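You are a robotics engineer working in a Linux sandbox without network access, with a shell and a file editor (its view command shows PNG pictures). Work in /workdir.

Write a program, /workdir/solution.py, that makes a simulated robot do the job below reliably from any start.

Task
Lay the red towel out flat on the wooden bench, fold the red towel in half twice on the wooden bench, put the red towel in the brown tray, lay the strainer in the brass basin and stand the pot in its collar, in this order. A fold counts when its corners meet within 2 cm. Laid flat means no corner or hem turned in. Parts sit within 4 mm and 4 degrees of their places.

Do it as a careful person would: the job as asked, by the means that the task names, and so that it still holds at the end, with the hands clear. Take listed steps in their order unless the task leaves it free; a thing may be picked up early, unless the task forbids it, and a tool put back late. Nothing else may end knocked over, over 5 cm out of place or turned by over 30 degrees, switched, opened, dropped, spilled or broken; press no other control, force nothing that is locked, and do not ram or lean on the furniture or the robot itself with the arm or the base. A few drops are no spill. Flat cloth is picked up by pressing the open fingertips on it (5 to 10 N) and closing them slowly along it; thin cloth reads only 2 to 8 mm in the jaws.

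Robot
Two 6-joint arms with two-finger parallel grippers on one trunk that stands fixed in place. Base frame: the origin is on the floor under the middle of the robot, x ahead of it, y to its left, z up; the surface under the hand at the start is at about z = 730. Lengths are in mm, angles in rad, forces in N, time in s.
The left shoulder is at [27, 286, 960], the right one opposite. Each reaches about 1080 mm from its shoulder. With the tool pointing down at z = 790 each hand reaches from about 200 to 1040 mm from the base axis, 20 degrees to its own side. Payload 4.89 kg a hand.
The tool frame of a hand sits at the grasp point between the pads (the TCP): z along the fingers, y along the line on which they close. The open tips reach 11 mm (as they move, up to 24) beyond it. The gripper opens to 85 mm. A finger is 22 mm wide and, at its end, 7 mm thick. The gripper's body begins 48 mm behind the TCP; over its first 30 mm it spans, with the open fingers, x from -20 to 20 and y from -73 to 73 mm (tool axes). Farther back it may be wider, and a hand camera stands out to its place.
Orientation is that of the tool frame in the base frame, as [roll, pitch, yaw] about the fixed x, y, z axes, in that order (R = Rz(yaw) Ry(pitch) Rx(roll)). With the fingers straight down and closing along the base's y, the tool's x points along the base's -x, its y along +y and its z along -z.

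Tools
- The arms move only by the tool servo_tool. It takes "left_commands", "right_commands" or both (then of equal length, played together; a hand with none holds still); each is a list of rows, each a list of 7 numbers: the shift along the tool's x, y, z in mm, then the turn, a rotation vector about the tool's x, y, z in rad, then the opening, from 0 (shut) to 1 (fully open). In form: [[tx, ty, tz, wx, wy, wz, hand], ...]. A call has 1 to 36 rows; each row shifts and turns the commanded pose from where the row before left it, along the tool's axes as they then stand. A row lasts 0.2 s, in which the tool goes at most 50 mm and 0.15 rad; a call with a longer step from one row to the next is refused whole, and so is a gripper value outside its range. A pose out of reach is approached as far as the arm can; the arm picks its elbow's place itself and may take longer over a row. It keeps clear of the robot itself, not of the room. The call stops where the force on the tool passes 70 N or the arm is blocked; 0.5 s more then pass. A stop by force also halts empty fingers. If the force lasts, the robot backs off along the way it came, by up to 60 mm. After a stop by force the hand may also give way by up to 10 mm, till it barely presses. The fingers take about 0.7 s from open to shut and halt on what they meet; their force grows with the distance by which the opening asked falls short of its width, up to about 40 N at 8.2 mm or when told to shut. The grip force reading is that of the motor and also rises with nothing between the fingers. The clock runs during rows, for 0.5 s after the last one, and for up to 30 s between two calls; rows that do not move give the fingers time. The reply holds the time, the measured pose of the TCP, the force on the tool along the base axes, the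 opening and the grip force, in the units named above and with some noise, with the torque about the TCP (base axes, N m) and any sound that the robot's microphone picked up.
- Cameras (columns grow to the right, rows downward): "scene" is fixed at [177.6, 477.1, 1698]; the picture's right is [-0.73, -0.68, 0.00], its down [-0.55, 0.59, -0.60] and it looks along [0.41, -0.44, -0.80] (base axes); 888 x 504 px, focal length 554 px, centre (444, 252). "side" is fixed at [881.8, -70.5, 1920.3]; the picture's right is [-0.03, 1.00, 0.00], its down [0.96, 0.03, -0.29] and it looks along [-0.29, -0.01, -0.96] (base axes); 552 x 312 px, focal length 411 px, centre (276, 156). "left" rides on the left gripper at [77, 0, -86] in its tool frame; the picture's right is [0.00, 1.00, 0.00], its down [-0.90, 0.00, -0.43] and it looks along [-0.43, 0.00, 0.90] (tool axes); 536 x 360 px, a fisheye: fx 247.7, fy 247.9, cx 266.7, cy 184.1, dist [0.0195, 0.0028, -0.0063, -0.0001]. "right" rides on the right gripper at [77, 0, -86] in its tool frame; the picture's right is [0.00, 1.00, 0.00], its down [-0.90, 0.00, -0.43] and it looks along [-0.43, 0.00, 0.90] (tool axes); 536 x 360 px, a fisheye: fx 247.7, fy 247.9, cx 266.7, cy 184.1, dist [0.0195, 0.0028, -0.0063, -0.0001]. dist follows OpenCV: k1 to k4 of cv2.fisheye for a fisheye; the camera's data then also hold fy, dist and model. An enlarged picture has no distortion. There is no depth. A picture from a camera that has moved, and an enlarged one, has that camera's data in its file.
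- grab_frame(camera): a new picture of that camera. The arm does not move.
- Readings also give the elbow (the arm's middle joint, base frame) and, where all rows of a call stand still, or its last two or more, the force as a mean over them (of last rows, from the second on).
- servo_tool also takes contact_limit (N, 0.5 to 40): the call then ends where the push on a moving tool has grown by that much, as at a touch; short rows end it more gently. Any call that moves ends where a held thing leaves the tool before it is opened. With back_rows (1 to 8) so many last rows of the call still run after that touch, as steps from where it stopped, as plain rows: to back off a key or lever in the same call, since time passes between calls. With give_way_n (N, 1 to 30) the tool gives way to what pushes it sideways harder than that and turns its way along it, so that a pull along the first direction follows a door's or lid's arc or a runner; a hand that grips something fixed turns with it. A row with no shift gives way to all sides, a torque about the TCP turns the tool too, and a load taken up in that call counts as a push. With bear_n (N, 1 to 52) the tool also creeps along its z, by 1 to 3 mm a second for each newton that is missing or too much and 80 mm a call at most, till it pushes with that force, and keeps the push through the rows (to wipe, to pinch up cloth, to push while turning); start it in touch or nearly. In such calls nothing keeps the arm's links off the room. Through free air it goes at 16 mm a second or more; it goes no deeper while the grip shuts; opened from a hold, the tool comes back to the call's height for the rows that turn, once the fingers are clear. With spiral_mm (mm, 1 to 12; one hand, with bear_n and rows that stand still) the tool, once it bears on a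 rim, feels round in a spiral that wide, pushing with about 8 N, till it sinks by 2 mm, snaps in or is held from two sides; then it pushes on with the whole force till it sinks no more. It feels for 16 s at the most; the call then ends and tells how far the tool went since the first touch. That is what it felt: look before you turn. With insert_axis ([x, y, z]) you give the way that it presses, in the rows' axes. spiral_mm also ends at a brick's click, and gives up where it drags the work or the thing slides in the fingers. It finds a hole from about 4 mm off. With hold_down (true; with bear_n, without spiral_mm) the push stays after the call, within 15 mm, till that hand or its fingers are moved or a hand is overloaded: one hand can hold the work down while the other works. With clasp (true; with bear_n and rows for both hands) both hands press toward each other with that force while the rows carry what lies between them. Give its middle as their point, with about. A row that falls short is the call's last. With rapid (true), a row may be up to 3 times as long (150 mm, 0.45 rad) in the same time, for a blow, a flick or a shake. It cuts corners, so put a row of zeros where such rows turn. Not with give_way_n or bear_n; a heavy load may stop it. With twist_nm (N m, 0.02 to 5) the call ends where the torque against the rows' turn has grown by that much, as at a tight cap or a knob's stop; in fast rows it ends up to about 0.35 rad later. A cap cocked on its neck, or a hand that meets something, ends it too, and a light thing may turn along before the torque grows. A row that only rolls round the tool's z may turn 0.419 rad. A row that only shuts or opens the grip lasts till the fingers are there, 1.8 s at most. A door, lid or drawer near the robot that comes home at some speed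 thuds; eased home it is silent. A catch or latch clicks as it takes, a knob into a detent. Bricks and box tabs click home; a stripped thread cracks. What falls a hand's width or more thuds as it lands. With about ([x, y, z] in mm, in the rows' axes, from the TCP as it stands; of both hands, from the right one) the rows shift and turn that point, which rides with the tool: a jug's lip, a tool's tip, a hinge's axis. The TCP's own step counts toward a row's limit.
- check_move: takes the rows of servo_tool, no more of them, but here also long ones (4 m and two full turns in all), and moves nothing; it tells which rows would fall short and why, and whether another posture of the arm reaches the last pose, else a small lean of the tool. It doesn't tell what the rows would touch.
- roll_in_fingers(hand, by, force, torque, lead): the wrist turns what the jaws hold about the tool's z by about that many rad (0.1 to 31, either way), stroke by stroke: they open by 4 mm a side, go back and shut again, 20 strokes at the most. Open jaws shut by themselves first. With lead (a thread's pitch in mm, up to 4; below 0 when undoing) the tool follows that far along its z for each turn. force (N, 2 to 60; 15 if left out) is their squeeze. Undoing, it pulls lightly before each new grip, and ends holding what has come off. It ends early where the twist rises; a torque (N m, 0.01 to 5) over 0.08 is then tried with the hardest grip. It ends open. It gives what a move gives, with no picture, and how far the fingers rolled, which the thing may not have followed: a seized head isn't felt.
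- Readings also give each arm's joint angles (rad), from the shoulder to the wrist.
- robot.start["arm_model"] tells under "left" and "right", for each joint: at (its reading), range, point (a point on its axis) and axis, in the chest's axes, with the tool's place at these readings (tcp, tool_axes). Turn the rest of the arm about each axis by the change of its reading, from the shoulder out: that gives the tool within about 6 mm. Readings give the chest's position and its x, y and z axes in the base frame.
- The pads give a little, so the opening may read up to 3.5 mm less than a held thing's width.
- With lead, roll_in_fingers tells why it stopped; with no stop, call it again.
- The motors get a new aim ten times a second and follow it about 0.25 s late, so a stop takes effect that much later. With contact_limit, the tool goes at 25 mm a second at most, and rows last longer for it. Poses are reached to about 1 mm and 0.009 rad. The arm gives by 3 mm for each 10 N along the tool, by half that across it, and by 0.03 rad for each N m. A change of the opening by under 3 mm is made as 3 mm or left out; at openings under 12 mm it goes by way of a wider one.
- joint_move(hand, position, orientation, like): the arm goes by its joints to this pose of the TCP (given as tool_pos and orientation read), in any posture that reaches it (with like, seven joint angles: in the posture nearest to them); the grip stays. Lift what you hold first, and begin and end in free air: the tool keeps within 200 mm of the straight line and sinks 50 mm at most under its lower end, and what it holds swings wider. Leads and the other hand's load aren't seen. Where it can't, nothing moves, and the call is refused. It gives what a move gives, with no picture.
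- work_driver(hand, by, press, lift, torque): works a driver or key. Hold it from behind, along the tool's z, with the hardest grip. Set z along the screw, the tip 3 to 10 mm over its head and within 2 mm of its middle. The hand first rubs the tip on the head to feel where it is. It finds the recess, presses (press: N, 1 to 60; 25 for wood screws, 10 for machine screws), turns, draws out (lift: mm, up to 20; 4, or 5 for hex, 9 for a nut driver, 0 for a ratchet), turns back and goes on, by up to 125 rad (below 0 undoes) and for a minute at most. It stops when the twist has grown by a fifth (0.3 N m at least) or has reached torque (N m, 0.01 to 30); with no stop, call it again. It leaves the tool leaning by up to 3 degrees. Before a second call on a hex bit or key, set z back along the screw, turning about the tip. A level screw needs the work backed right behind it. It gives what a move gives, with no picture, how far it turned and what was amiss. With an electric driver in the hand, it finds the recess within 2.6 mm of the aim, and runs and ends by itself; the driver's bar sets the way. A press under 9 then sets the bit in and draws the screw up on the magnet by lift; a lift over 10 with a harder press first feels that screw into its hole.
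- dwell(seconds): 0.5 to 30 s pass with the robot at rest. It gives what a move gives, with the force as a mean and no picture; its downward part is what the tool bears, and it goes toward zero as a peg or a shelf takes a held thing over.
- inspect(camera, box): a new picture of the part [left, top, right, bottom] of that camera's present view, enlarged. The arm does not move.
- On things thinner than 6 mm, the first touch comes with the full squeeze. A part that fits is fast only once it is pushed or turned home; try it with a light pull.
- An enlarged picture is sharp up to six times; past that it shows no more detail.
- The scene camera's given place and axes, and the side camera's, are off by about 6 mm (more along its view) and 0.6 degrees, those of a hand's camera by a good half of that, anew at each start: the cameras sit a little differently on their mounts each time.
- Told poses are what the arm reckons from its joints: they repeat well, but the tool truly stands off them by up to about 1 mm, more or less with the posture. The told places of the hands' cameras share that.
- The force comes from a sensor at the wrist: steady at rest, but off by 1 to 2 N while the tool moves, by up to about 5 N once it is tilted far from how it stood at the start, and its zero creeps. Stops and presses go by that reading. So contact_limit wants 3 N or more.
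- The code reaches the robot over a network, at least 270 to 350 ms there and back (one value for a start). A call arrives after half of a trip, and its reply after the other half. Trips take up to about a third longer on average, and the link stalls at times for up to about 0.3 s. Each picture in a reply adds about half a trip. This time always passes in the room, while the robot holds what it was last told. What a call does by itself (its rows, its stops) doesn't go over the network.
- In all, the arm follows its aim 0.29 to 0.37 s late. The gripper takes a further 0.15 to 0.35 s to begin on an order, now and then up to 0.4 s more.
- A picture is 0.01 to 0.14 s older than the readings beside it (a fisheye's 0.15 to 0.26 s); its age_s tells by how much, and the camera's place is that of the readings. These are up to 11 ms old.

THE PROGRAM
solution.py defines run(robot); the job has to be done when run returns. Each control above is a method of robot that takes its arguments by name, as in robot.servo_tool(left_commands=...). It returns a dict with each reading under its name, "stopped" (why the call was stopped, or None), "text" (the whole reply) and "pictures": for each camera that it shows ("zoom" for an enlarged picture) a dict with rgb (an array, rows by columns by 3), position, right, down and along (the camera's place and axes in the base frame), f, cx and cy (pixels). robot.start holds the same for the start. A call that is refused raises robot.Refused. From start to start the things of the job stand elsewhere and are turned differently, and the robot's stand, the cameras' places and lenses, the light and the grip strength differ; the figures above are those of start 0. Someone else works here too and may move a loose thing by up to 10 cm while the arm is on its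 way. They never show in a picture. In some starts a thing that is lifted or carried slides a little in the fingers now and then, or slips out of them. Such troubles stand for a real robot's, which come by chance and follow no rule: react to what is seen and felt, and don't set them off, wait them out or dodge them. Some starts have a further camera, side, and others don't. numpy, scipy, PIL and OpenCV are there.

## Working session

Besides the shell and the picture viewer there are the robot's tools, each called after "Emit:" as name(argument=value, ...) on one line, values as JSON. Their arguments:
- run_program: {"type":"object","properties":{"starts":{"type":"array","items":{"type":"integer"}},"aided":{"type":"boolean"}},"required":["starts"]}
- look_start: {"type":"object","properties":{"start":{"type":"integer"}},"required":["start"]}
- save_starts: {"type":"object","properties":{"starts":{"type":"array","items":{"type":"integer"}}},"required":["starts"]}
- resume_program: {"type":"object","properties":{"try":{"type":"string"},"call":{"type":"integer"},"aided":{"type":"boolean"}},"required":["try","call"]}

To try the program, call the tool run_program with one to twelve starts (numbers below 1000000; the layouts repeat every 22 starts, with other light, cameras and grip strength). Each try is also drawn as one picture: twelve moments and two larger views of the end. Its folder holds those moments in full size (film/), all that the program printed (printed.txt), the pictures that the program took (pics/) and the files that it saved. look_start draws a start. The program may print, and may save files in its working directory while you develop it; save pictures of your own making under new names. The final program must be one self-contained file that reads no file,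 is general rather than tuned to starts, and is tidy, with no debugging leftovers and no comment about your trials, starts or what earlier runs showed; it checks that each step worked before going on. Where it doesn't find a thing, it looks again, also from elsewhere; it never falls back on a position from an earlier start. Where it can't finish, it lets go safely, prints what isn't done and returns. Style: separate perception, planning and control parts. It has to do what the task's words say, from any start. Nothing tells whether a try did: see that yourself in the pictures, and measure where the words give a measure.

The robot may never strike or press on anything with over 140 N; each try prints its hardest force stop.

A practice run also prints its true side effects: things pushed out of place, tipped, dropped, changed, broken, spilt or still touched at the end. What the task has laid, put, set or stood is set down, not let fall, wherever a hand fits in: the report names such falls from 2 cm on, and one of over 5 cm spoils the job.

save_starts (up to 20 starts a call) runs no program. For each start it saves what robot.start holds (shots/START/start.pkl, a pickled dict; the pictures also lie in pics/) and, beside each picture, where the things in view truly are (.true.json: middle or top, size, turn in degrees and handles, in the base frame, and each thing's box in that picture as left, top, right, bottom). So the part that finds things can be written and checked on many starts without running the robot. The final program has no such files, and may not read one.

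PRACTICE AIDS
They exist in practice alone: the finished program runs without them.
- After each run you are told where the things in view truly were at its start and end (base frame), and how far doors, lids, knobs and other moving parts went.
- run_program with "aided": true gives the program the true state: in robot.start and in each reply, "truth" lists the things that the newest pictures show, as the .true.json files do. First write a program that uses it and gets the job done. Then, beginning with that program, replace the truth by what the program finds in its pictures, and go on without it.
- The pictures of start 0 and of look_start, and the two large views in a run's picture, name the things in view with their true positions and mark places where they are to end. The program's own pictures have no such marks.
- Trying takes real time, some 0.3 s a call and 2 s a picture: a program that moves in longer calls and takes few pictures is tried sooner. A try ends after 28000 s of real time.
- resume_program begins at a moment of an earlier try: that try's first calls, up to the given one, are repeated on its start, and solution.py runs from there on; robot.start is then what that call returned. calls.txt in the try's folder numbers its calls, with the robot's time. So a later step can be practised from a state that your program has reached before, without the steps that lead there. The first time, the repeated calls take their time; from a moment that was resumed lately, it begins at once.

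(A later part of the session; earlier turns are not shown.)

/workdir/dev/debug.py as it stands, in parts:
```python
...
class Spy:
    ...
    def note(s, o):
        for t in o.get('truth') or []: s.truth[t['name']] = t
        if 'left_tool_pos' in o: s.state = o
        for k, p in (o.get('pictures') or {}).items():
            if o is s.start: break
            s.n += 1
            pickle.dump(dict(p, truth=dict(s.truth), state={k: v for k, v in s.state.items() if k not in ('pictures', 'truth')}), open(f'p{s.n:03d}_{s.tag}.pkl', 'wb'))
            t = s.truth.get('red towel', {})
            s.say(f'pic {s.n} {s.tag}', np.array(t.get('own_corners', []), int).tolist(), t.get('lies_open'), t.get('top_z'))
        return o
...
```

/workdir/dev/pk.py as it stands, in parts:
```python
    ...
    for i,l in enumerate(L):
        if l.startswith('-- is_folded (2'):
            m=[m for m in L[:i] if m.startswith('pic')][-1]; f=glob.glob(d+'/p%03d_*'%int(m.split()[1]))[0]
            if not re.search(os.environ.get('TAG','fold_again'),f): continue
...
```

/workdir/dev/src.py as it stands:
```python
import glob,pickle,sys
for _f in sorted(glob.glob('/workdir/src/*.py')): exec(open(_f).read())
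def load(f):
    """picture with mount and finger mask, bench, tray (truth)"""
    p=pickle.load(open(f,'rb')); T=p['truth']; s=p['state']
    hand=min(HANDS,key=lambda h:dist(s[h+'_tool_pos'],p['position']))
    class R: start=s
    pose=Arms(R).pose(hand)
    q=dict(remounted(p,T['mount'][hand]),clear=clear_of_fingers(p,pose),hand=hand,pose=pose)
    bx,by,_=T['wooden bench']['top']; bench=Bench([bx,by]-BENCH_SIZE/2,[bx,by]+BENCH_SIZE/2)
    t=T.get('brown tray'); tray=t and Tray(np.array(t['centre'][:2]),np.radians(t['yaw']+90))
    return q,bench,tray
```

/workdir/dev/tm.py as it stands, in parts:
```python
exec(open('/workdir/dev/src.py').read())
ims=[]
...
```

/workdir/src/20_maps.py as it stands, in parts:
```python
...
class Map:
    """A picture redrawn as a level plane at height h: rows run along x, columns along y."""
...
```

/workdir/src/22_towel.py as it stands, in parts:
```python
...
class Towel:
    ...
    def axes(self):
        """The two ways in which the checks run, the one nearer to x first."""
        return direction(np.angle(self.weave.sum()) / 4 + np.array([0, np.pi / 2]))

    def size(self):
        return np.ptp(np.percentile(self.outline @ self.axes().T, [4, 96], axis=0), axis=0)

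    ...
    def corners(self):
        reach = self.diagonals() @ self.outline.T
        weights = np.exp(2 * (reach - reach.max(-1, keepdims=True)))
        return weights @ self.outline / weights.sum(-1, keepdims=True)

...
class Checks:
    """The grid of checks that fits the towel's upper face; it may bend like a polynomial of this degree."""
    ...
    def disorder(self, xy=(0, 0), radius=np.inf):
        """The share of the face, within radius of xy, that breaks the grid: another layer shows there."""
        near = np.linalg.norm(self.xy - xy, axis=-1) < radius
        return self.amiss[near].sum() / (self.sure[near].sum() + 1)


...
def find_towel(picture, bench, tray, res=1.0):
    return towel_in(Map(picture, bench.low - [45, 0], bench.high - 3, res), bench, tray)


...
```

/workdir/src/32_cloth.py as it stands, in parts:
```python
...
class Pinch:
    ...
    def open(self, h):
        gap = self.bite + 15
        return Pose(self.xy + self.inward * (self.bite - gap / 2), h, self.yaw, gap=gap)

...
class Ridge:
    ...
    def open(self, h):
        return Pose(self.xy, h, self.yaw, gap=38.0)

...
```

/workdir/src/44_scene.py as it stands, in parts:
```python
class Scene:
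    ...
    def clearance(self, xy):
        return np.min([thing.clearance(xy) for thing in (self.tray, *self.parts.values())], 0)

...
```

View /workdir/dev/m.png

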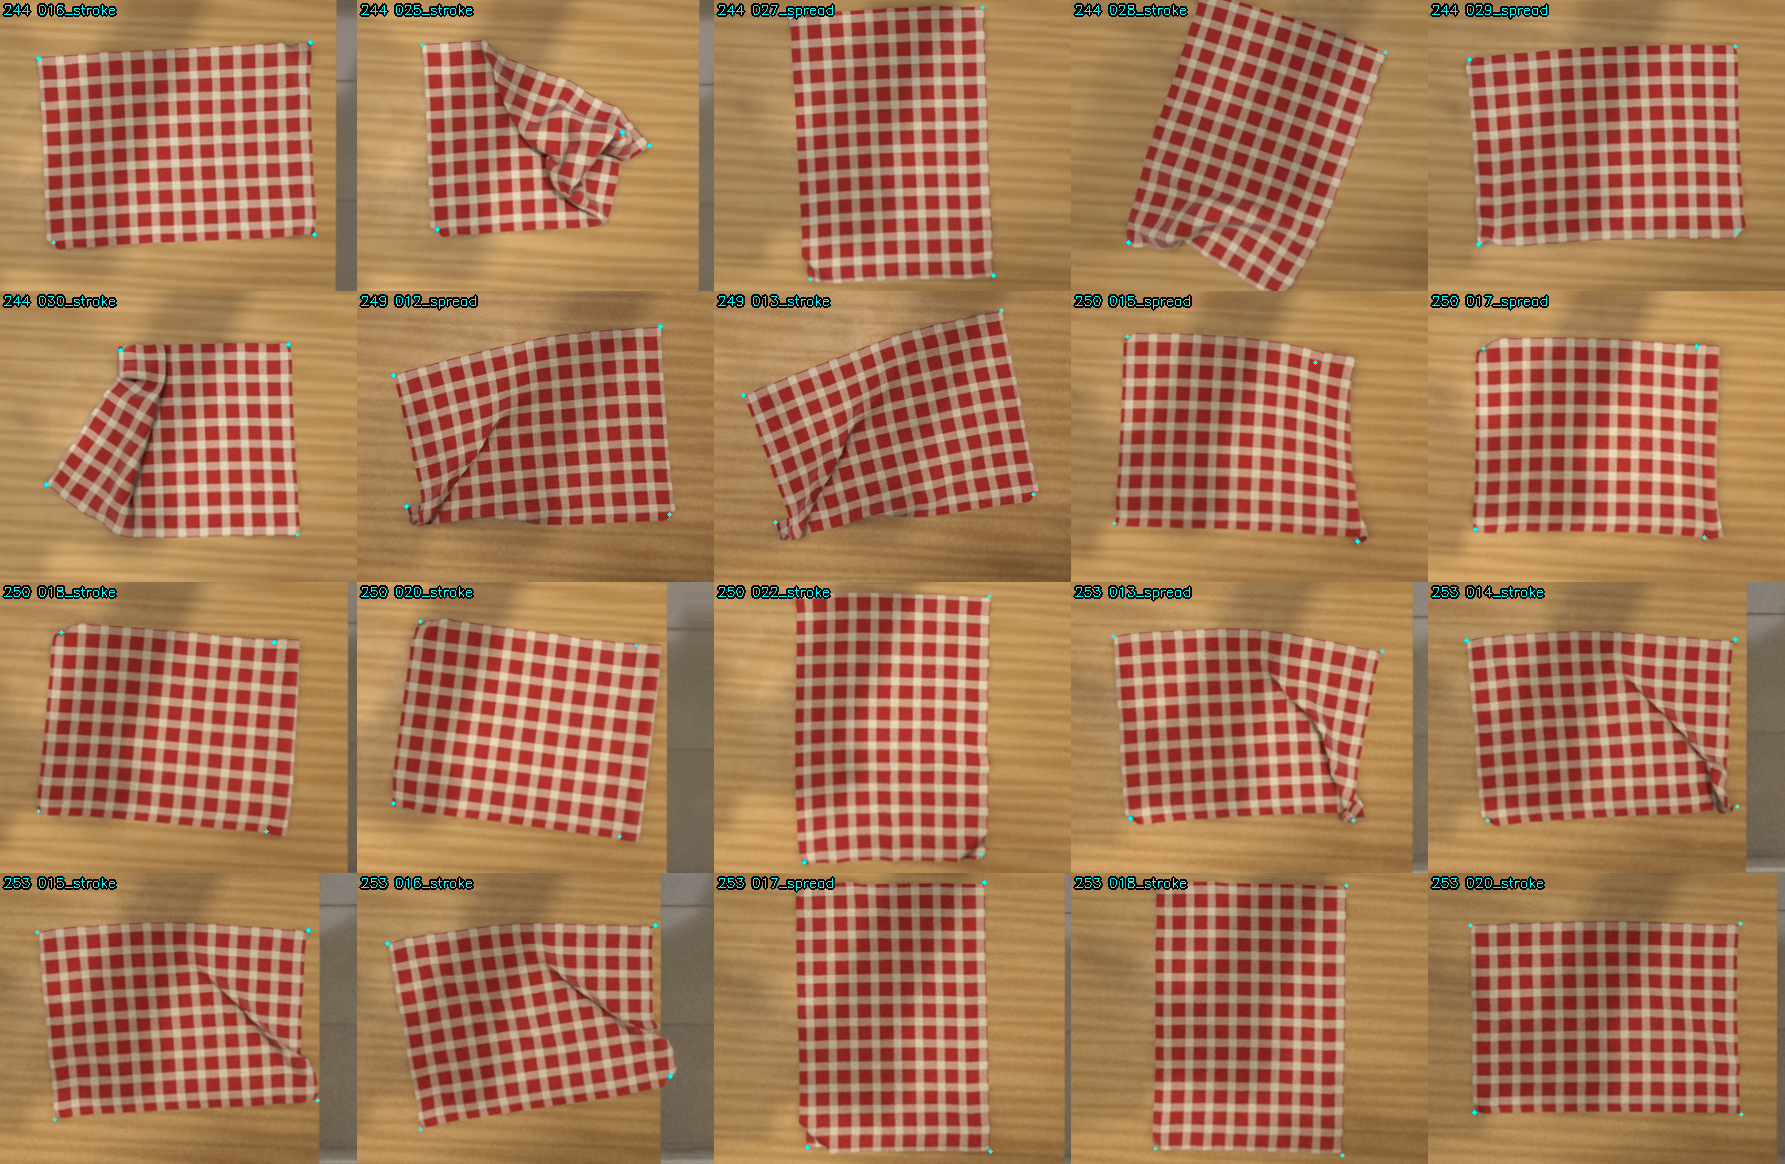

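```bash
cd /workdir; grep -A7 '== stroke' runs/121_start244/log.txt | grep -v curls | cut -c1-220; grep -h -A3 '== spread' runs/121_start24[2-8]/log.txt | grep -E ' 2[0-9]\.[0-9]\] F' | cut -c1-150 | head -30; ls runs/121_start244/film
```

```text
== stroke
  [529] t=200.4 l [443.3, 229.1, 60.0] F[-0.1, -0.5, -0.6] g76.5 r [543.9, -683.7, 290.5] F[0.3, -0.1, 0.5] g84.8 
  [537] t=204.3 l [647.3, 38.7, 403.8] F[0.2, -0.6, -0.4] g85.1 r [544.4, -683.5, 290.6] F[-0.3, 0.2, 0.1] g84.8 
pic 15 stroke [[681, 273, 738], [680, -120, 741], [401, -141, 731], [398, 266, 755]] 0.99 755.0
-- read_sheet (np.float64(1.01), [(8, -40, '')])
== stroke
  [552] t=214.1 l [422.3, 53.5, 68.4] F[0.1, 0.3, 0.0] g38.4 r [544.3, -683.5, 290.7] F[-0.3, 0.3, 0.3] g84.8 
  [572] t=222.3 l [641.0, -90.8, 28.4] F[0.1, -0.7, 0.7] g0.0 r [544.5, -683.6, 290.5] F[0.2, -0.1, 0.2] g84.8 
  [587] t=230.6 l [655.1, 250.1, 22.9] F[-0.6, -0.7, 2.7] g48.8 r [544.3, -683.7, 290.5] F[0.0, -0.1, 0.3] g84.8 
  [592] t=233.0 l [664.7, 260.2, 60.8] F[-0.4, 0.0, -0.5] g76.0 r [544.4, -683.7, 290.5] F[0.0, 0.0, 0.3] g84.8 
  [595] t=236.0 l [645.7, 39.1, 404.7] F[-0.1, 0.2, 0.0] g83.2 r [544.2, -683.7, 290.6] F[0.0, -0.1, -0.2] g84.8 
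pic 16 stroke [[644, 312, 737], [655, -83, 740], [373, -109, 731], [362, 295, 758]] 0.99 758.0
-- read_sheet (np.float64(1.02), [])
--
== stroke
  [629] t=255.6 l [363.7, 292.9, 58.2] F[0.3, -0.6, -1.0] g78.1 r [544.4, -683.3, 290.6] F[-0.4, -0.3, 0.2] g84.8 
  [637] t=259.1 l [645.6, 40.5, 406.2] F[0.7, 0.0, -0.2] g84.8 r [544.4, -683.4, 290.7] F[-0.3, -0.2, 0.1] g84.8 
pic 25 stroke [[482, 229, 737], [630, -52, 740], [347, -76, 731], [503, 269, 738]] 0.62 794.0
-- read_sheet (np.float64(0.63), None)
== recover
  dwell 84.8 84.8
  dwell 84.8 84.8
--
== stroke
  [807] t=317.8 l [519.2, 509.9, 260.9] F[0.6, 0.3, 0.1] g82.9 r [770.6, -100.5, 33.4] F[-0.5, 0.2, -0.2] g77.6 
  [810] t=319.1 l [519.2, 509.9, 260.8] F[0.3, 0.6, 0.0] g82.9 r [770.5, -100.3, 56.3] F[-0.7, -0.4, -0.3] g77.6 
  [820] t=323.5 l [645.0, 39.3, 406.3] F[1.2, -0.1, -0.3] g82.9 r [541.9, -683.1, 290.1] F[0.0, 0.3, 0.3] g84.5 
pic 28 stroke [[383, -157, 731], [766, -272, 731], [851, -37, 738], [474, 124, 731]] 0.94 761.0
-- read_sheet (np.float64(0.96), [(35, -30, ''), (16, -24, 'T'), (15, -73, 'T')])
== spread
  [828] t=330.0 l [475.9, 111.2, 131.6] F[0.6, -0.2, -0.2] g48.0 r [842.0, -41.1, 132.5] F[0.0, 0.0, 0.1] g49.6 
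--
== stroke
  [940] t=369.2 l [452.9, 9.7, 67.9] F[0.5, -0.3, -0.5] g37.6 r [543.6, -684.9, 290.8] F[-0.1, -0.3, 0.5] g85.1 
  [953] t=378.4 l [674.2, -126.5, 28.6] F[0.2, -0.2, 0.3] g0.0 r [543.7, -684.6, 290.9] F[-0.5, -0.4, 0.5] g85.1 
  [962] t=386.6 l [675.5, 214.9, 22.5] F[-0.5, -0.3, 2.0] g48.3 r [543.5, -684.8, 291.0] F[-0.5, 0.0, 0.4] g85.1 
  [968] t=389.0 l [684.7, 224.9, 60.4] F[1.0, 0.4, -0.3] g76.8 r [543.5, -684.8, 291.0] F[-0.4, -0.2, 0.2] g85.1 
  [971] t=392.2 l [648.3, 37.8, 405.5] F[0.2, -0.7, -0.2] g85.1 r [544.4, -683.5, 291.3] F[-0.4, 0.2, 0.1] g85.1 
pic 30 stroke [[395, 201, 731], [406, -57, 733], [611, -169, 736], [688, 215, 731]] 0.77 756.0
-- read_sheet (np.float64(0.78), [(125, -102, 'T'), (105, -134, 'T'), (38, -16, 'T'), (28, -61, 'T')])
--
== stroke
  [1013] t=413.5 l [521.1, -99.4, 69.4] F[0.7, 0.2, 0.9] g24.8 r [544.1, -683.2, 290.6] F[0.3, -0.6, 0.2] g85.1 
  [1023] t=418.7 l [601.6, -154.9, 60.3] F[0.9, -0.4, 0.2] g76.0 r [544.2, -683.1, 290.5] F[0.2, -0.3, 0.2] g85.1 
  [1026] t=421.7 l [645.1, 40.6, 405.9] F[-0.2, 0.3, -0.2] g83.2 r [544.1, -683.1, 290.6] F[0.0, -0.3, 0.2] g85.1 
pic 39 stroke [[382, 191, 731], [432, -96, 731], [615, -172, 736], [673, 208, 731]] 0.77 761.0
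-- read_sheet (np.float64(0.78), [(128, -100, 'T'), (101, -130, 'T'), (42, -41, ''), (33, -78, 'T')])
  [1031] t=425.2 l [601.3, 221.6, 325.9] F[0.5, -0.4, -0.1] g83.2 r [544.0, -683.4, 290.7] F[0.1, -0.2, 0.2] g85.1 
  [170] t=78.1 l [475.5, 365.4, 21.5] F[-0.5, -0.1, 3.9] g57.2 r [560.5, -39.3, 21.5] F[0.0, -0.3, 4.3] g57.6 
  [323] t=117.5 l [553.4, 262.7, 22.7] F[-0.3, -0.1, 4.5] g49.2 r [509.5, -5.4, 22.2] F[0.2, -0.2, 2.0] g48.4 
  [334] t=120.9 l [575.6, 257.0, 30.5] F[0.2, -0.7, -0.1] g1.6 r [531.6, 5.2, 29.9] F[-0.5, -0.5, 0.1] g2.4 
  [440] t=158.5 l [734.8, 300.4, 22.1] F[-0.5, 0.3, 5.3] g57.6 r [500.6, 13.0, 22.2] F[-0.4, -0.2, 2.7] g49.2 
  [557] t=198.4 l [514.3, 355.4, 22.7] F[-0.1, -0.1, 4.3] g48.0 r [434.0, -32.5, 22.4] F[-0.6, -0.5, 4.1] g48.4 
  [766] t=297.6 l [448.6, 327.8, 22.6] F[-0.6, -0.3, 3.7] g48.8 r [430.8, -70.5, 22.4] F[-0.4, -0.6, 2.3] g48.4 
  [241] t=108.8 l [647.5, 127.4, 22.0] F[-0.4, -0.1, 5.9] g56.7 r [575.7, -128.2, 23.1] F[-0.2, 0.0, 1.3] g49.1 
  [496] t=231.5 l [491.7, 265.0, 22.1] F[0.2, 0.9, 4.2] g49.6 r [438.7, -127.6, 22.6] F[-0.5, -0.4, 3.6] g48.3 
  [944] t=425.7 l [611.6, 272.5, 22.8] F[0.0, 0.3, 4.6] g49.1 r [524.3, -82.5, 22.1] F[0.2, -0.2, 3.8] g57.5 
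  [315] t=129.7 l [521.4, 287.0, 20.9] F[0.6, -0.4, 3.5] g58.9 r [513.7, -87.5, 23.1] F[-0.3, -0.4, 5.1] g48.8 
  [438] t=168.4 l [479.4, 234.1, 22.1] F[0.4, -0.3, 2.2] g49.6 r [537.2, -158.4, 22.4] F[-0.5, -0.4, 3.2] g49.6 
  [450] t=171.8 l [499.4, 218.8, 29.9] F[-0.2, -0.5, -0.4] g1.9 r [552.0, -137.8, 30.3] F[-0.4, -0.3, 0.3] g2.4 
  [656] t=273.6 l [354.1, -68.0, 22.5] F[0.1, 0.3, 2.3] g48.8 r [628.5, -40.9, 20.4] F[-0.1, 0.1, 2.5] g58.9 
  [668] t=277.1 l [369.0, -47.5, 29.8] F[0.9, -0.3, -0.4] g1.6 r [603.8, -26.1, 29.9] F[-0.2, -0.1, -0.1] g2.9 
  [831] t=332.3 l [476.7, 111.5, 22.4] F[-0.2, 0.4, 3.3] g48.0 r [842.5, -41.3, 22.4] F[-0.1, 0.0, 2.5] g49.6 
  [1056] t=442.6 l [662.4, 200.3, 22.0] F[1.0, 1.3, 2.4] g48.3 r [391.0, 184.1, 22.4] F[-0.6, -0.9, 2.9] g48.3 
  [1065] t=446.1 l [645.0, 183.7, 29.8] F[1.0, 0.0, -0.4] g1.9 r [406.1, 165.3, 30.4] F[-0.1, -0.3, 0.3] g1.9 
  [167] t=79.7 l [467.0, 200.9, 21.4] F[-0.3, -0.2, 3.6] g57.2 r [537.9, -60.2, 23.3] F[0.2, 0.2, 3.1] g49.2 
  [312] t=120.9 l [503.5, 150.2, 22.3] F[-0.9, 0.1, 4.4] g49.6 r [698.7, -150.6, 22.6] F[-1.9, -0.1, 7.9] g57.2 
  [560] t=218.8 l [433.7, 161.7, 22.5] F[-0.3, -0.3, 3.9] g48.8 r [530.6, -217.9, 23.3] F[-0.7, -0.7, 3.0] g48.4 
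  [776] t=319.0 l [428.4, 233.6, 22.3] F[0.4, 0.0, 3.7] g49.2 r [427.8, -162.6, 22.8] F[-0.1, 0.3, 4.5] g49.6 
  [788] t=322.4 l [446.0, 216.4, 29.7] F[0.9, 0.1, -0.1] g2.4 r [445.4, -147.0, 30.8] F[-0.2, 0.4, -0.2] g1.6 
  [326] t=142.3 l [720.3, 316.1, 21.5] F[0.3, 1.2, 3.7] g57.7 r [582.9, 33.5, 22.3] F[-0.7, 0.6, 5.5] g57.7 
  [438] t=182.2 l [616.0, 419.8, 22.3] F[-0.3, 0.5, 2.6] g48.1 r [528.1, 48.3, 23.2] F[-0.7, 0.4, 3.6] g48.7 
  [935] t=371.0 l [474.7, 401.4, 22.2] F[-0.3, 0.3, 3.7] g49.3 r [669.1, 121.6, 21.6] F[-0.5, 0.1, 4.1] g56.3 
  [1032] t=407.9 l [543.2, 252.2, 22.2] F[0.6, 0.0, 1.6] g48.7 r [753.3, -56.8, 22.8] F[-0.5, 0.4, 5.2] g48.7 
  [1042] t=411.4 l [567.2, 248.7, 29.9] F[0.3, -0.4, -0.3] g2.0 r [757.3, -33.0, 30.8] F[-0.1, 0.3, -0.1] g2.0 
  [263] t=104.8 l [508.9, 311.1, 22.1] F[-1.0, -0.5, 6.9] g57.1 r [531.4, 22.3, 22.0] F[0.0, 0.3, 4.6] g57.6 
  [385] t=146.1 l [731.1, 222.9, 22.6] F[0.4, -0.4, 2.9] g48.4 r [377.3, 49.5, 21.5] F[0.8, 0.5, 0.4] g49.6 
  [167] t=76.8 l [536.0, 282.9, 20.9] F[-0.2, -0.4, 2.9] g57.8 r [670.4, 50.3, 23.3] F[-0.6, -0.2, 4.1] g48.5 
00_0s.png
01_22s.png
02_50s.png
03_72s.png
04_102s.png
05_128s.png
06_168s.png
07_204s.png
08_271s.png
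09_324s.png
10_413s.png
11_465s.png
```

```bash
cd /workdir; cat > dev/pg.py <<'E'
exec(open('/workdir/dev/src.py').read())
import re,pickle,os
from multiprocessing import Pool
def one(f):
    try:
        q,b,tr=load(f); t=find_towel(q,b,tr); K=np.array(q['truth']['red towel']['own_corners'])
        P=max(np.linalg.norm((a-b)[:2]) for a,b in combinations(K,2)); D=max(np.linalg.norm(a-b) for a,b in combinations(K,2))
        if P>70: return
        v=Map(q,t.middle-[110,140],t.middle+[110,140],1.0)
        return dict(f=f,P=P,D=D,K=K,outline=t.outline,axes=t.axes(),middle=t.middle,size=t.size(),dis=Checks(t,1).disorder(),tray=tr.clearance(t.middle)<0,rgb=v.rgb,eye=q['position'],disc=Checks(t,1).disorder(t.corners()[1],45))
    except Exception as e: print(f,repr(e))
fs=[]; seen=set()
for d in sorted(glob.glob('runs/*_start*')):
    if int(d[5:8])<74 or not os.path.exists(d+'/log.txt'): continue
    L=open(d+'/log.txt').read().split('\n')
    for i,l in enumerate(L):
        if l.startswith('-- is_folded (2'):
            m=[m for m in L[:i] if m.startswith('pic')]
            if not m or '[[' not in m[-1]: continue
            key=m[-1][m[-1].index('[['):]
            if key in seen: continue
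            seen.add(key); fs+=glob.glob(d+'/p%03d_*'%int(m[-1].split()[1]))
print(len(fs))
with Pool(2) as p: R=[r for r in p.map(one,fs) if r]
pickle.dump(R,open('dev/packets.pkl','wb'))
E
time python3 dev/pg.py; cat > dev/pg2.py <<'E'
import pickle,numpy as np,cv2
R=pickle.load(open('/workdir/dev/packets.pkl','rb'))
for r in sorted(R,key=lambda r:r['P']):
    o=r['outline']; 
    if r['tray']: o=o+(r['eye'][:2]-o)*5/500
    (c,s,a)=cv2.minAreaRect(o.astype(np.float32)); box=cv2.boxPoints((c,s,a)); nl=box[np.argmax(box@[-1,1])]
    notch=np.linalg.norm(o-nl,axis=1).min(); p=(o-r['middle'])@r['axes'].T
    w=lambda y:np.ptp(p[abs(p[:,1]-y)<12,0])
    l=lambda x:np.ptp(p[abs(p[:,0]-x)<12,1])
    area=cv2.contourArea(o.astype(np.float32))
    print(r['f'][5:].replace('_start',' ')[:22].ljust(22),'T' if r['tray'] else ' ','P%2.0f D%2.0f'%(r['P'],r['D']),r['size'].round().astype(int),'dis %.3f %.3f'%(r['dis'],r['disc']),'rect',np.sort(s).round().astype(int),'notch %2.0f flare %3.0f len %3.0f %3.0f'%(notch,w(75)-w(-80),l(-50),l(50)))
E
python3 dev/pg2.py
```

```text
88
121 245/p049_stroke.pk   P 3 D 9 [152 211] dis 0.011 0.033 rect [154 214] notch  8 flare  -4 len 211 212
121 245/p048_fold_agai   P 5 D 8 [152 212] dis 0.015 0.040 rect [153 215] notch  8 flare  -3 len 215 213
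121 245/p052_find_tray T P 5 D10 [155 230] dis 0.014 0.059 rect [154 236] notch 23 flare  -0 len 216 214
114 198/p023_fold_agai   P 6 D16 [151 211] dis 0.119 0.097 rect [151 213] notch  8 flare  -3 len 214 208
121 242/p047_fold_agai   P 6 D13 [155 212] dis 0.000 0.000 rect [154 215] notch  5 flare   0 len 212 212
097 188/p028_find_tray T P 6 D 8 [155 225] dis 0.005 0.017 rect [155 236] notch 24 flare   2 len 215 215
121 246/p050_stroke.pk   P 6 D12 [149 210] dis 0.005 0.044 rect [151 212] notch  4 flare  -1 len 212 210
097 186/p027_fold_agai   P 6 D11 [153 209] dis 0.001 0.000 rect [152 211] notch  7 flare  -1 len 209 210
121 242/p048_stroke.pk   P 6 D11 [155 213] dis 0.000 0.000 rect [154 214] notch  4 flare  -0 len 213 212
121 246/p053_find_tray T P 6 D12 [155 216] dis 0.014 0.125 rect [155 216] notch  5 flare   1 len 215 211
121 242/p051_find_tray T P 7 D11 [157 220] dis 0.005 0.069 rect [157 219] notch  5 flare   3 len 219 216
114 217/p027_fold_agai   P 7 D15 [157 212] dis 0.001 0.022 rect [156 215] notch  7 flare   3 len 213 212
097 188/p025_fold_agai   P 7 D11 [154 212] dis 0.013 0.016 rect [156 213] notch  8 flare  -4 len 212 212
119 222/p048_find_tray T P 8 D13 [156 212] dis 0.002 0.000 rect [152 212] notch  7 flare   0 len 208 211
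114 217/p030_end.pkl   T P 8 D12 [158 220] dis 0.005 0.041 rect [157 220] notch  7 flare   3 len 220 217
121 246/p049_fold_agai   P 8 D16 [150 210] dis 0.004 0.017 rect [151 211] notch  5 flare  -1 len 211 209
121 248/p028_stroke.pk   P 9 D13 [156 213] dis 0.004 0.000 rect [155 216] notch  6 flare  -1 len 213 213
084 159/p029_f3.pkl    T P13 D20 [154 211] dis 0.001 0.000 rect [152 211] notch  7 flare   0 len 208 209
121 251/p028_stroke.pk   P13 D14 [151 212] dis 0.006 0.000 rect [154 215] notch  9 flare  -5 len 212 213
121 251/p031_find_tray T P13 D14 [155 216] dis 0.007 0.006 rect [155 215] notch 10 flare   8 len 214 212
097 177/p020_fold_agai   P14 D17 [156 209] dis 0.017 0.092 rect [154 212] notch 10 flare  -0 len 210 207
097 187/p020_fold_agai   P14 D22 [151 209] dis 0.064 0.043 rect [153 210] notch  9 flare  -6 len 210 208
121 248/p031_find_tray T P14 D15 [160 220] dis 0.017 0.149 rect [158 219] notch  3 flare   5 len 219 217
097 180/p042_fold_agai   P14 D25 [155 215] dis 0.008 0.014 rect [155 214] notch  8 flare  -3 len 212 214
084 159/p025_f2.pkl      P14 D19 [152 213] dis 0.000 0.000 rect [154 214] notch  6 flare   2 len 213 213
121 248/p027_fold_agai   P14 D16 [156 215] dis 0.003 0.016 rect [156 217] notch  7 flare  -0 len 214 214
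097 195/p035_fold_agai   P15 D20 [154 213] dis 0.041 0.259 rect [154 213] notch  8 flare   1 len 212 210
121 251/p027_fold_agai   P15 D16 [151 212] dis 0.004 0.007 rect [155 214] notch 13 flare  -5 len 212 213
097 190/p045_fold_agai   P15 D18 [150 211] dis 0.040 0.130 rect [153 211] notch 18 flare  -5 len 209 211
119 240/p029_find_tray T P16 D18 [154 210] dis 0.000 0.000 rect [153 211] notch  8 flare   3 len 206 209
097 190/p031_fold_agai   P17 D25 [150 210] dis 0.131 0.093 rect [151 212] notch 13 flare  -1 len 208 209
119 220/p059_find_tray T P17 D23 [156 214] dis 0.000 0.000 rect [154 213] notch  4 flare  -0 len 211 211
119 227/p068_fold_agai   P17 D29 [152 210] dis 0.012 0.059 rect [153 212] notch  6 flare  -3 len 211 210
119 222/p045_fold_agai   P19 D19 [153 210] dis 0.005 0.000 rect [155 214] notch 13 flare  -5 len 209 211
084 173/p034_f2.pkl      P20 D32 [158 215] dis 0.002 0.034 rect [157 217] notch 11 flare   7 len 217 214
114 205/p023_end.pkl   T P20 D27 [162 217] dis 0.003 0.015 rect [161 212] notch  6 flare   7 len 211 211
119 240/p026_fold_agai   P20 D22 [153 213] dis 0.000 0.000 rect [157 215] notch 11 flare  -5 len 214 212
084 175/p031_f3.pkl    T P21 D24 [157 221] dis 0.010 0.106 rect [159 223] notch 15 flare   5 len 208 208
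097 176/p022_fold_agai   P21 D22 [150 212] dis 0.015 0.020 rect [151 213] notch  9 flare  -2 len 211 210
119 227/p033_fold_agai   P21 D24 [160 213] dis 0.126 0.041 rect [154 216] notch 11 flare  -7 len 214 209
084 175/p027_f2.pkl      P21 D24 [154 211] dis 0.009 0.074 rect [155 211] notch  9 flare   5 len 210 211
114 205/p020_fold_agai   P21 D28 [163 215] dis 0.003 0.000 rect [159 213] notch  6 flare   6 len 211 212
114 216/p022_fold_agai   P22 D34 [161 215] dis 0.008 0.014 rect [159 214] notch  9 flare   4 len 214 211
114 216/p025_end.pkl   T P24 D31 [162 218] dis 0.004 0.035 rect [162 217] notch 12 flare   9 len 216 214
084 161/p028_f3.pkl    T P25 D29 [159 225] dis 0.014 0.097 rect [156 225] notch  7 flare   4 len 225 216
084 173/p038_f3.pkl    T P25 D36 [169 226] dis 0.011 0.090 rect [177 228] notch  6 flare  12 len 228 213
119 236/p046_find_tray T P25 D25 [159 212] dis 0.005 0.067 rect [158 212] notch  4 flare   9 len 212 210
097 197/p037_fold_agai   P25 D33 [153 214] dis 0.020 0.080 rect [154 215] notch  8 flare  -3 len 213 214
114 200/p029_end.pkl   T P26 D26 [160 220] dis 0.010 0.034 rect [160 220] notch 13 flare   7 len 220 213
097 190/p047_recover.p   P26 D27 [148 215] dis 0.051 0.165 rect [148 217] notch  6 flare   2 len 215 213
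119 220/p056_fold_agai   P27 D31 [149 208] dis 0.003 0.015 rect [151 211] notch  5 flare  -4 len 211 208
119 227/p071_find_tray T P27 D31 [159 218] dis 0.021 0.065 rect [156 217] notch  9 flare   5 len 217 213
121 247/p031_find_tray T P27 D28 [162 221] dis 0.024 0.081 rect [163 223] notch 17 flare   7 len 221 211
097 187/p023_find_tray T P27 D29 [161 221] dis 0.038 0.177 rect [158 223] notch 15 flare  -2 len 223 198
097 195/p037_recover.p   P28 D29 [158 216] dis 0.030 0.144 rect [153 217] notch  9 flare   2 len 217 213
097 177/p036_find_tray T P30 D30 [155 227] dis 0.073 0.350 rect [155 227] notch  7 flare  -1 len 226 223
084 156/p033_recover.p   P30 D31 [145 219] dis 0.093 0.043 rect [147 222] notch  9 flare   0 len 219 211
121 247/p028_stroke.pk   P31 D31 [153 220] dis 0.043 0.128 rect [157 224] notch 17 flare   5 len 222 211
119 236/p043_fold_agai   P31 D31 [154 212] dis 0.008 0.066 rect [155 214] notch  8 flare   4 len 214 211
084 163/p030_f3.pkl    T P31 D33 [157 225] dis 0.016 0.057 rect [157 226] notch 15 flare  -2 len 225 215
084 166/p032_f2.pkl      P31 D35 [151 213] dis 0.002 0.014 rect [154 216] notch 10 flare   2 len 216 204
097 190/p050_find_tray T P32 D32 [156 225] dis 0.076 0.309 rect [154 225] notch  7 flare   2 len 224 219
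097 180/p045_find_tray T P32 D37 [158 230] dis 0.075 0.349 rect [160 229] notch 11 flare  10 len 226 224
114 200/p026_fold_agai   P33 D33 [154 218] dis 0.013 0.000 rect [154 221] notch 18 flare  -4 len 219 213
097 176/p025_find_tray T P33 D33 [164 220] dis 0.025 0.109 rect [161 220] notch  8 flare   9 len 221 215
097 186/p029_recover.p   P34 D34 [164 216] dis 0.061 0.273 rect [162 217] notch 16 flare  14 len 218 212
084 164/p020_f2.pkl      P36 D39 [167 214] dis 0.220 0.302 rect [154 212] notch 12 flare   7 len 212 205
084 155/p023_f2.pkl      P37 D37 [160 224] dis 0.027 0.197 rect [161 226] notch 21 flare  15 len 226 215
084 154/p043_f2.pkl      P38 D39 [156 215] dis 0.005 0.000 rect [157 218] notch  6 flare   9 len 217 210
121 247/p027_fold_agai   P39 D41 [152 214] dis 0.114 0.107 rect [153 223] notch 15 flare  -5 len 223 209
097 186/p032_find_tray T P39 D40 [173 230] dis 0.034 0.110 rect [172 230] notch 19 flare  15 len 229 222
097 195/p040_find_tray T P40 D40 [160 227] dis 0.047 0.123 rect [158 226] notch 19 flare   7 len 225 219
084 155/p027_f3.pkl    T P42 D47 [162 236] dis 0.052 0.288 rect [163 239] notch 24 flare  13 len 239 221
097 197/p046_recover.p T P45 D49 [172 226] dis 0.038 0.152 rect [164 226] notch 19 flare  14 len 225 217
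097 197/p048_recover.p T P45 D49 [172 224] dis 0.038 0.160 rect [165 223] notch 19 flare  13 len 222 216
084 166/p036_f3.pkl    T P45 D48 [160 234] dis 0.040 0.277 rect [156 235] notch 12 flare   3 len 233 224
097 197/p044_recover.p T P45 D45 [172 227] dis 0.038 0.152 rect [165 226] notch 20 flare  15 len 227 216
097 197/p040_find_tray T P46 D46 [173 225] dis 0.039 0.173 rect [166 227] notch 21 flare  17 len 225 194
097 197/p042_recover.p T P46 D47 [171 227] dis 0.039 0.168 rect [166 226] notch 21 flare  16 len 225 215
097 177/p023_find_tray T P48 D50 [182 227] dis 0.062 0.280 rect [172 226] notch 23 flare  23 len 226 217
097 187/p027_recover.p   P52 D52 [161 225] dis 0.055 0.306 rect [164 229] notch 14 flare  -8 len 230 207
084 161/p024_f2.pkl      P53 D54 [156 216] dis 0.005 0.035 rect [159 218] notch 13 flare   9 len 218 209
084 163/p026_f2.pkl      P54 D54 [151 215] dis 0.008 0.050 rect [152 218] notch 15 flare   2 len 218 204
084 156/p029_f2.pkl      P58 D61 [148 213] dis 0.010 0.024 rect [149 214] notch  7 flare  -1 len 212 208
real	0m37.851s
user	1m7.454s
sys	0m4.325s
```

```bash
cd /workdir; for r in runs/*_start*; do [ -f $r/log.txt ] || continue; if grep -q '== set_into' $r/log.txt; then echo -n "$(basename $r):$(grep -c '== set_into' $r/log.txt) "; awk -v r=$r '/== try_to_stack/{s=1} /^fit/{f=$2} s&&/^  \[/{if(/left the tool/)print "\n   ",f,substr(p2,1,60),"|",substr(p1,1,60),"|",substr($0,1,130); p2=p1; p1=$0}' $r/log.txt; fi; done; ls runs/119_start222 | grep -v pkl
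```

```text
031_start48:2 031_start51:2 031_start54:2 
    pot   [200] t=149.9 r [796.8, -407.0, 102.0] F[-0.5, 0.2, 0.8] g |   [205] t=153.1 r [796.7, -407.3, 108.9] F[-0.4, 0.7, -0.5]  |   [207] t=154.7 r [796.4, -407.4, 161.2] F[0.1, 0.0, -0.8] g18.9 stopped in row 3 (right hand): the held thing left the tool; the 

    pot   [238] t=187.4 r [796.2, -407.5, 102.3] F[-0.5, 0.4, 0.5] g |   [241] t=190.9 r [796.2, -407.3, 109.4] F[-0.5, 0.8, -0.4]  |   [243] t=192.8 r [796.4, -407.5, 161.9] F[-0.1, -0.1, -1.3] g40.6 stopped in row 3 (right hand): the held thing left the tool; th
031_start59:2 031_start61:2 031_start67:2 033_start100:2 033_start101:3 033_start102:2 033_start103:2 033_start104:2 033_start105:2 033_start106:2 033_start107:2 033_start108:3 033_start54:2 036_start102:3 036_start108:2 037_start117:2 037_start120:2 097_start176:3 
    pot   [999] t=434.9 r [827.5, -356.1, 91.0] F[0.2, -0.4, 0.4] g8 |   [1002] t=437.6 r [827.5, -357.3, 97.8] F[-0.1, 0.5, 0.8] g |   [1005] t=439.6 r [829.1, -356.8, 176.6] F[0.0, 0.0, 0.2] g2.4 stopped in row 4 (right hand): the held thing left the tool; the c
097_start188:2 097_start195:2 119_start220:2 119_start222:2 
    pot   [1109] t=572.4 r [812.0, -636.1, 97.1] F[-1.3, -0.5, -0.4] |   [1110] t=574.1 r [811.6, -636.5, 176.1] F[-0.5, 0.3, -3.2] |   [1114] t=577.6 r [657.5, -464.9, 174.0] F[-0.7, 0.2, -0.1] g0.0 stopped in row 11 (right hand): the held thing left the tool; th
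119_start227:2 119_start236:3 
    strainer   [862] t=429.4 r [639.6, -531.4, 22.7] F[-0.5, 0.3, 0.7] g8 |   [864] t=432.0 r [639.7, -530.5, 28.8] F[-0.2, 0.2, -0.1] g |   [865] t=433.8 r [639.3, -529.7, 85.7] F[-0.6, 0.9, 0.1] g47.2 stopped in row 4 (right hand): the held thing left the tool; the c
119_start240:2 121_start242:4 121_start246:2 121_start247:3 121_start248:2 121_start251:2 calls.txt
film
film.png
log.txt
pics
printed.txt
solution.py
```

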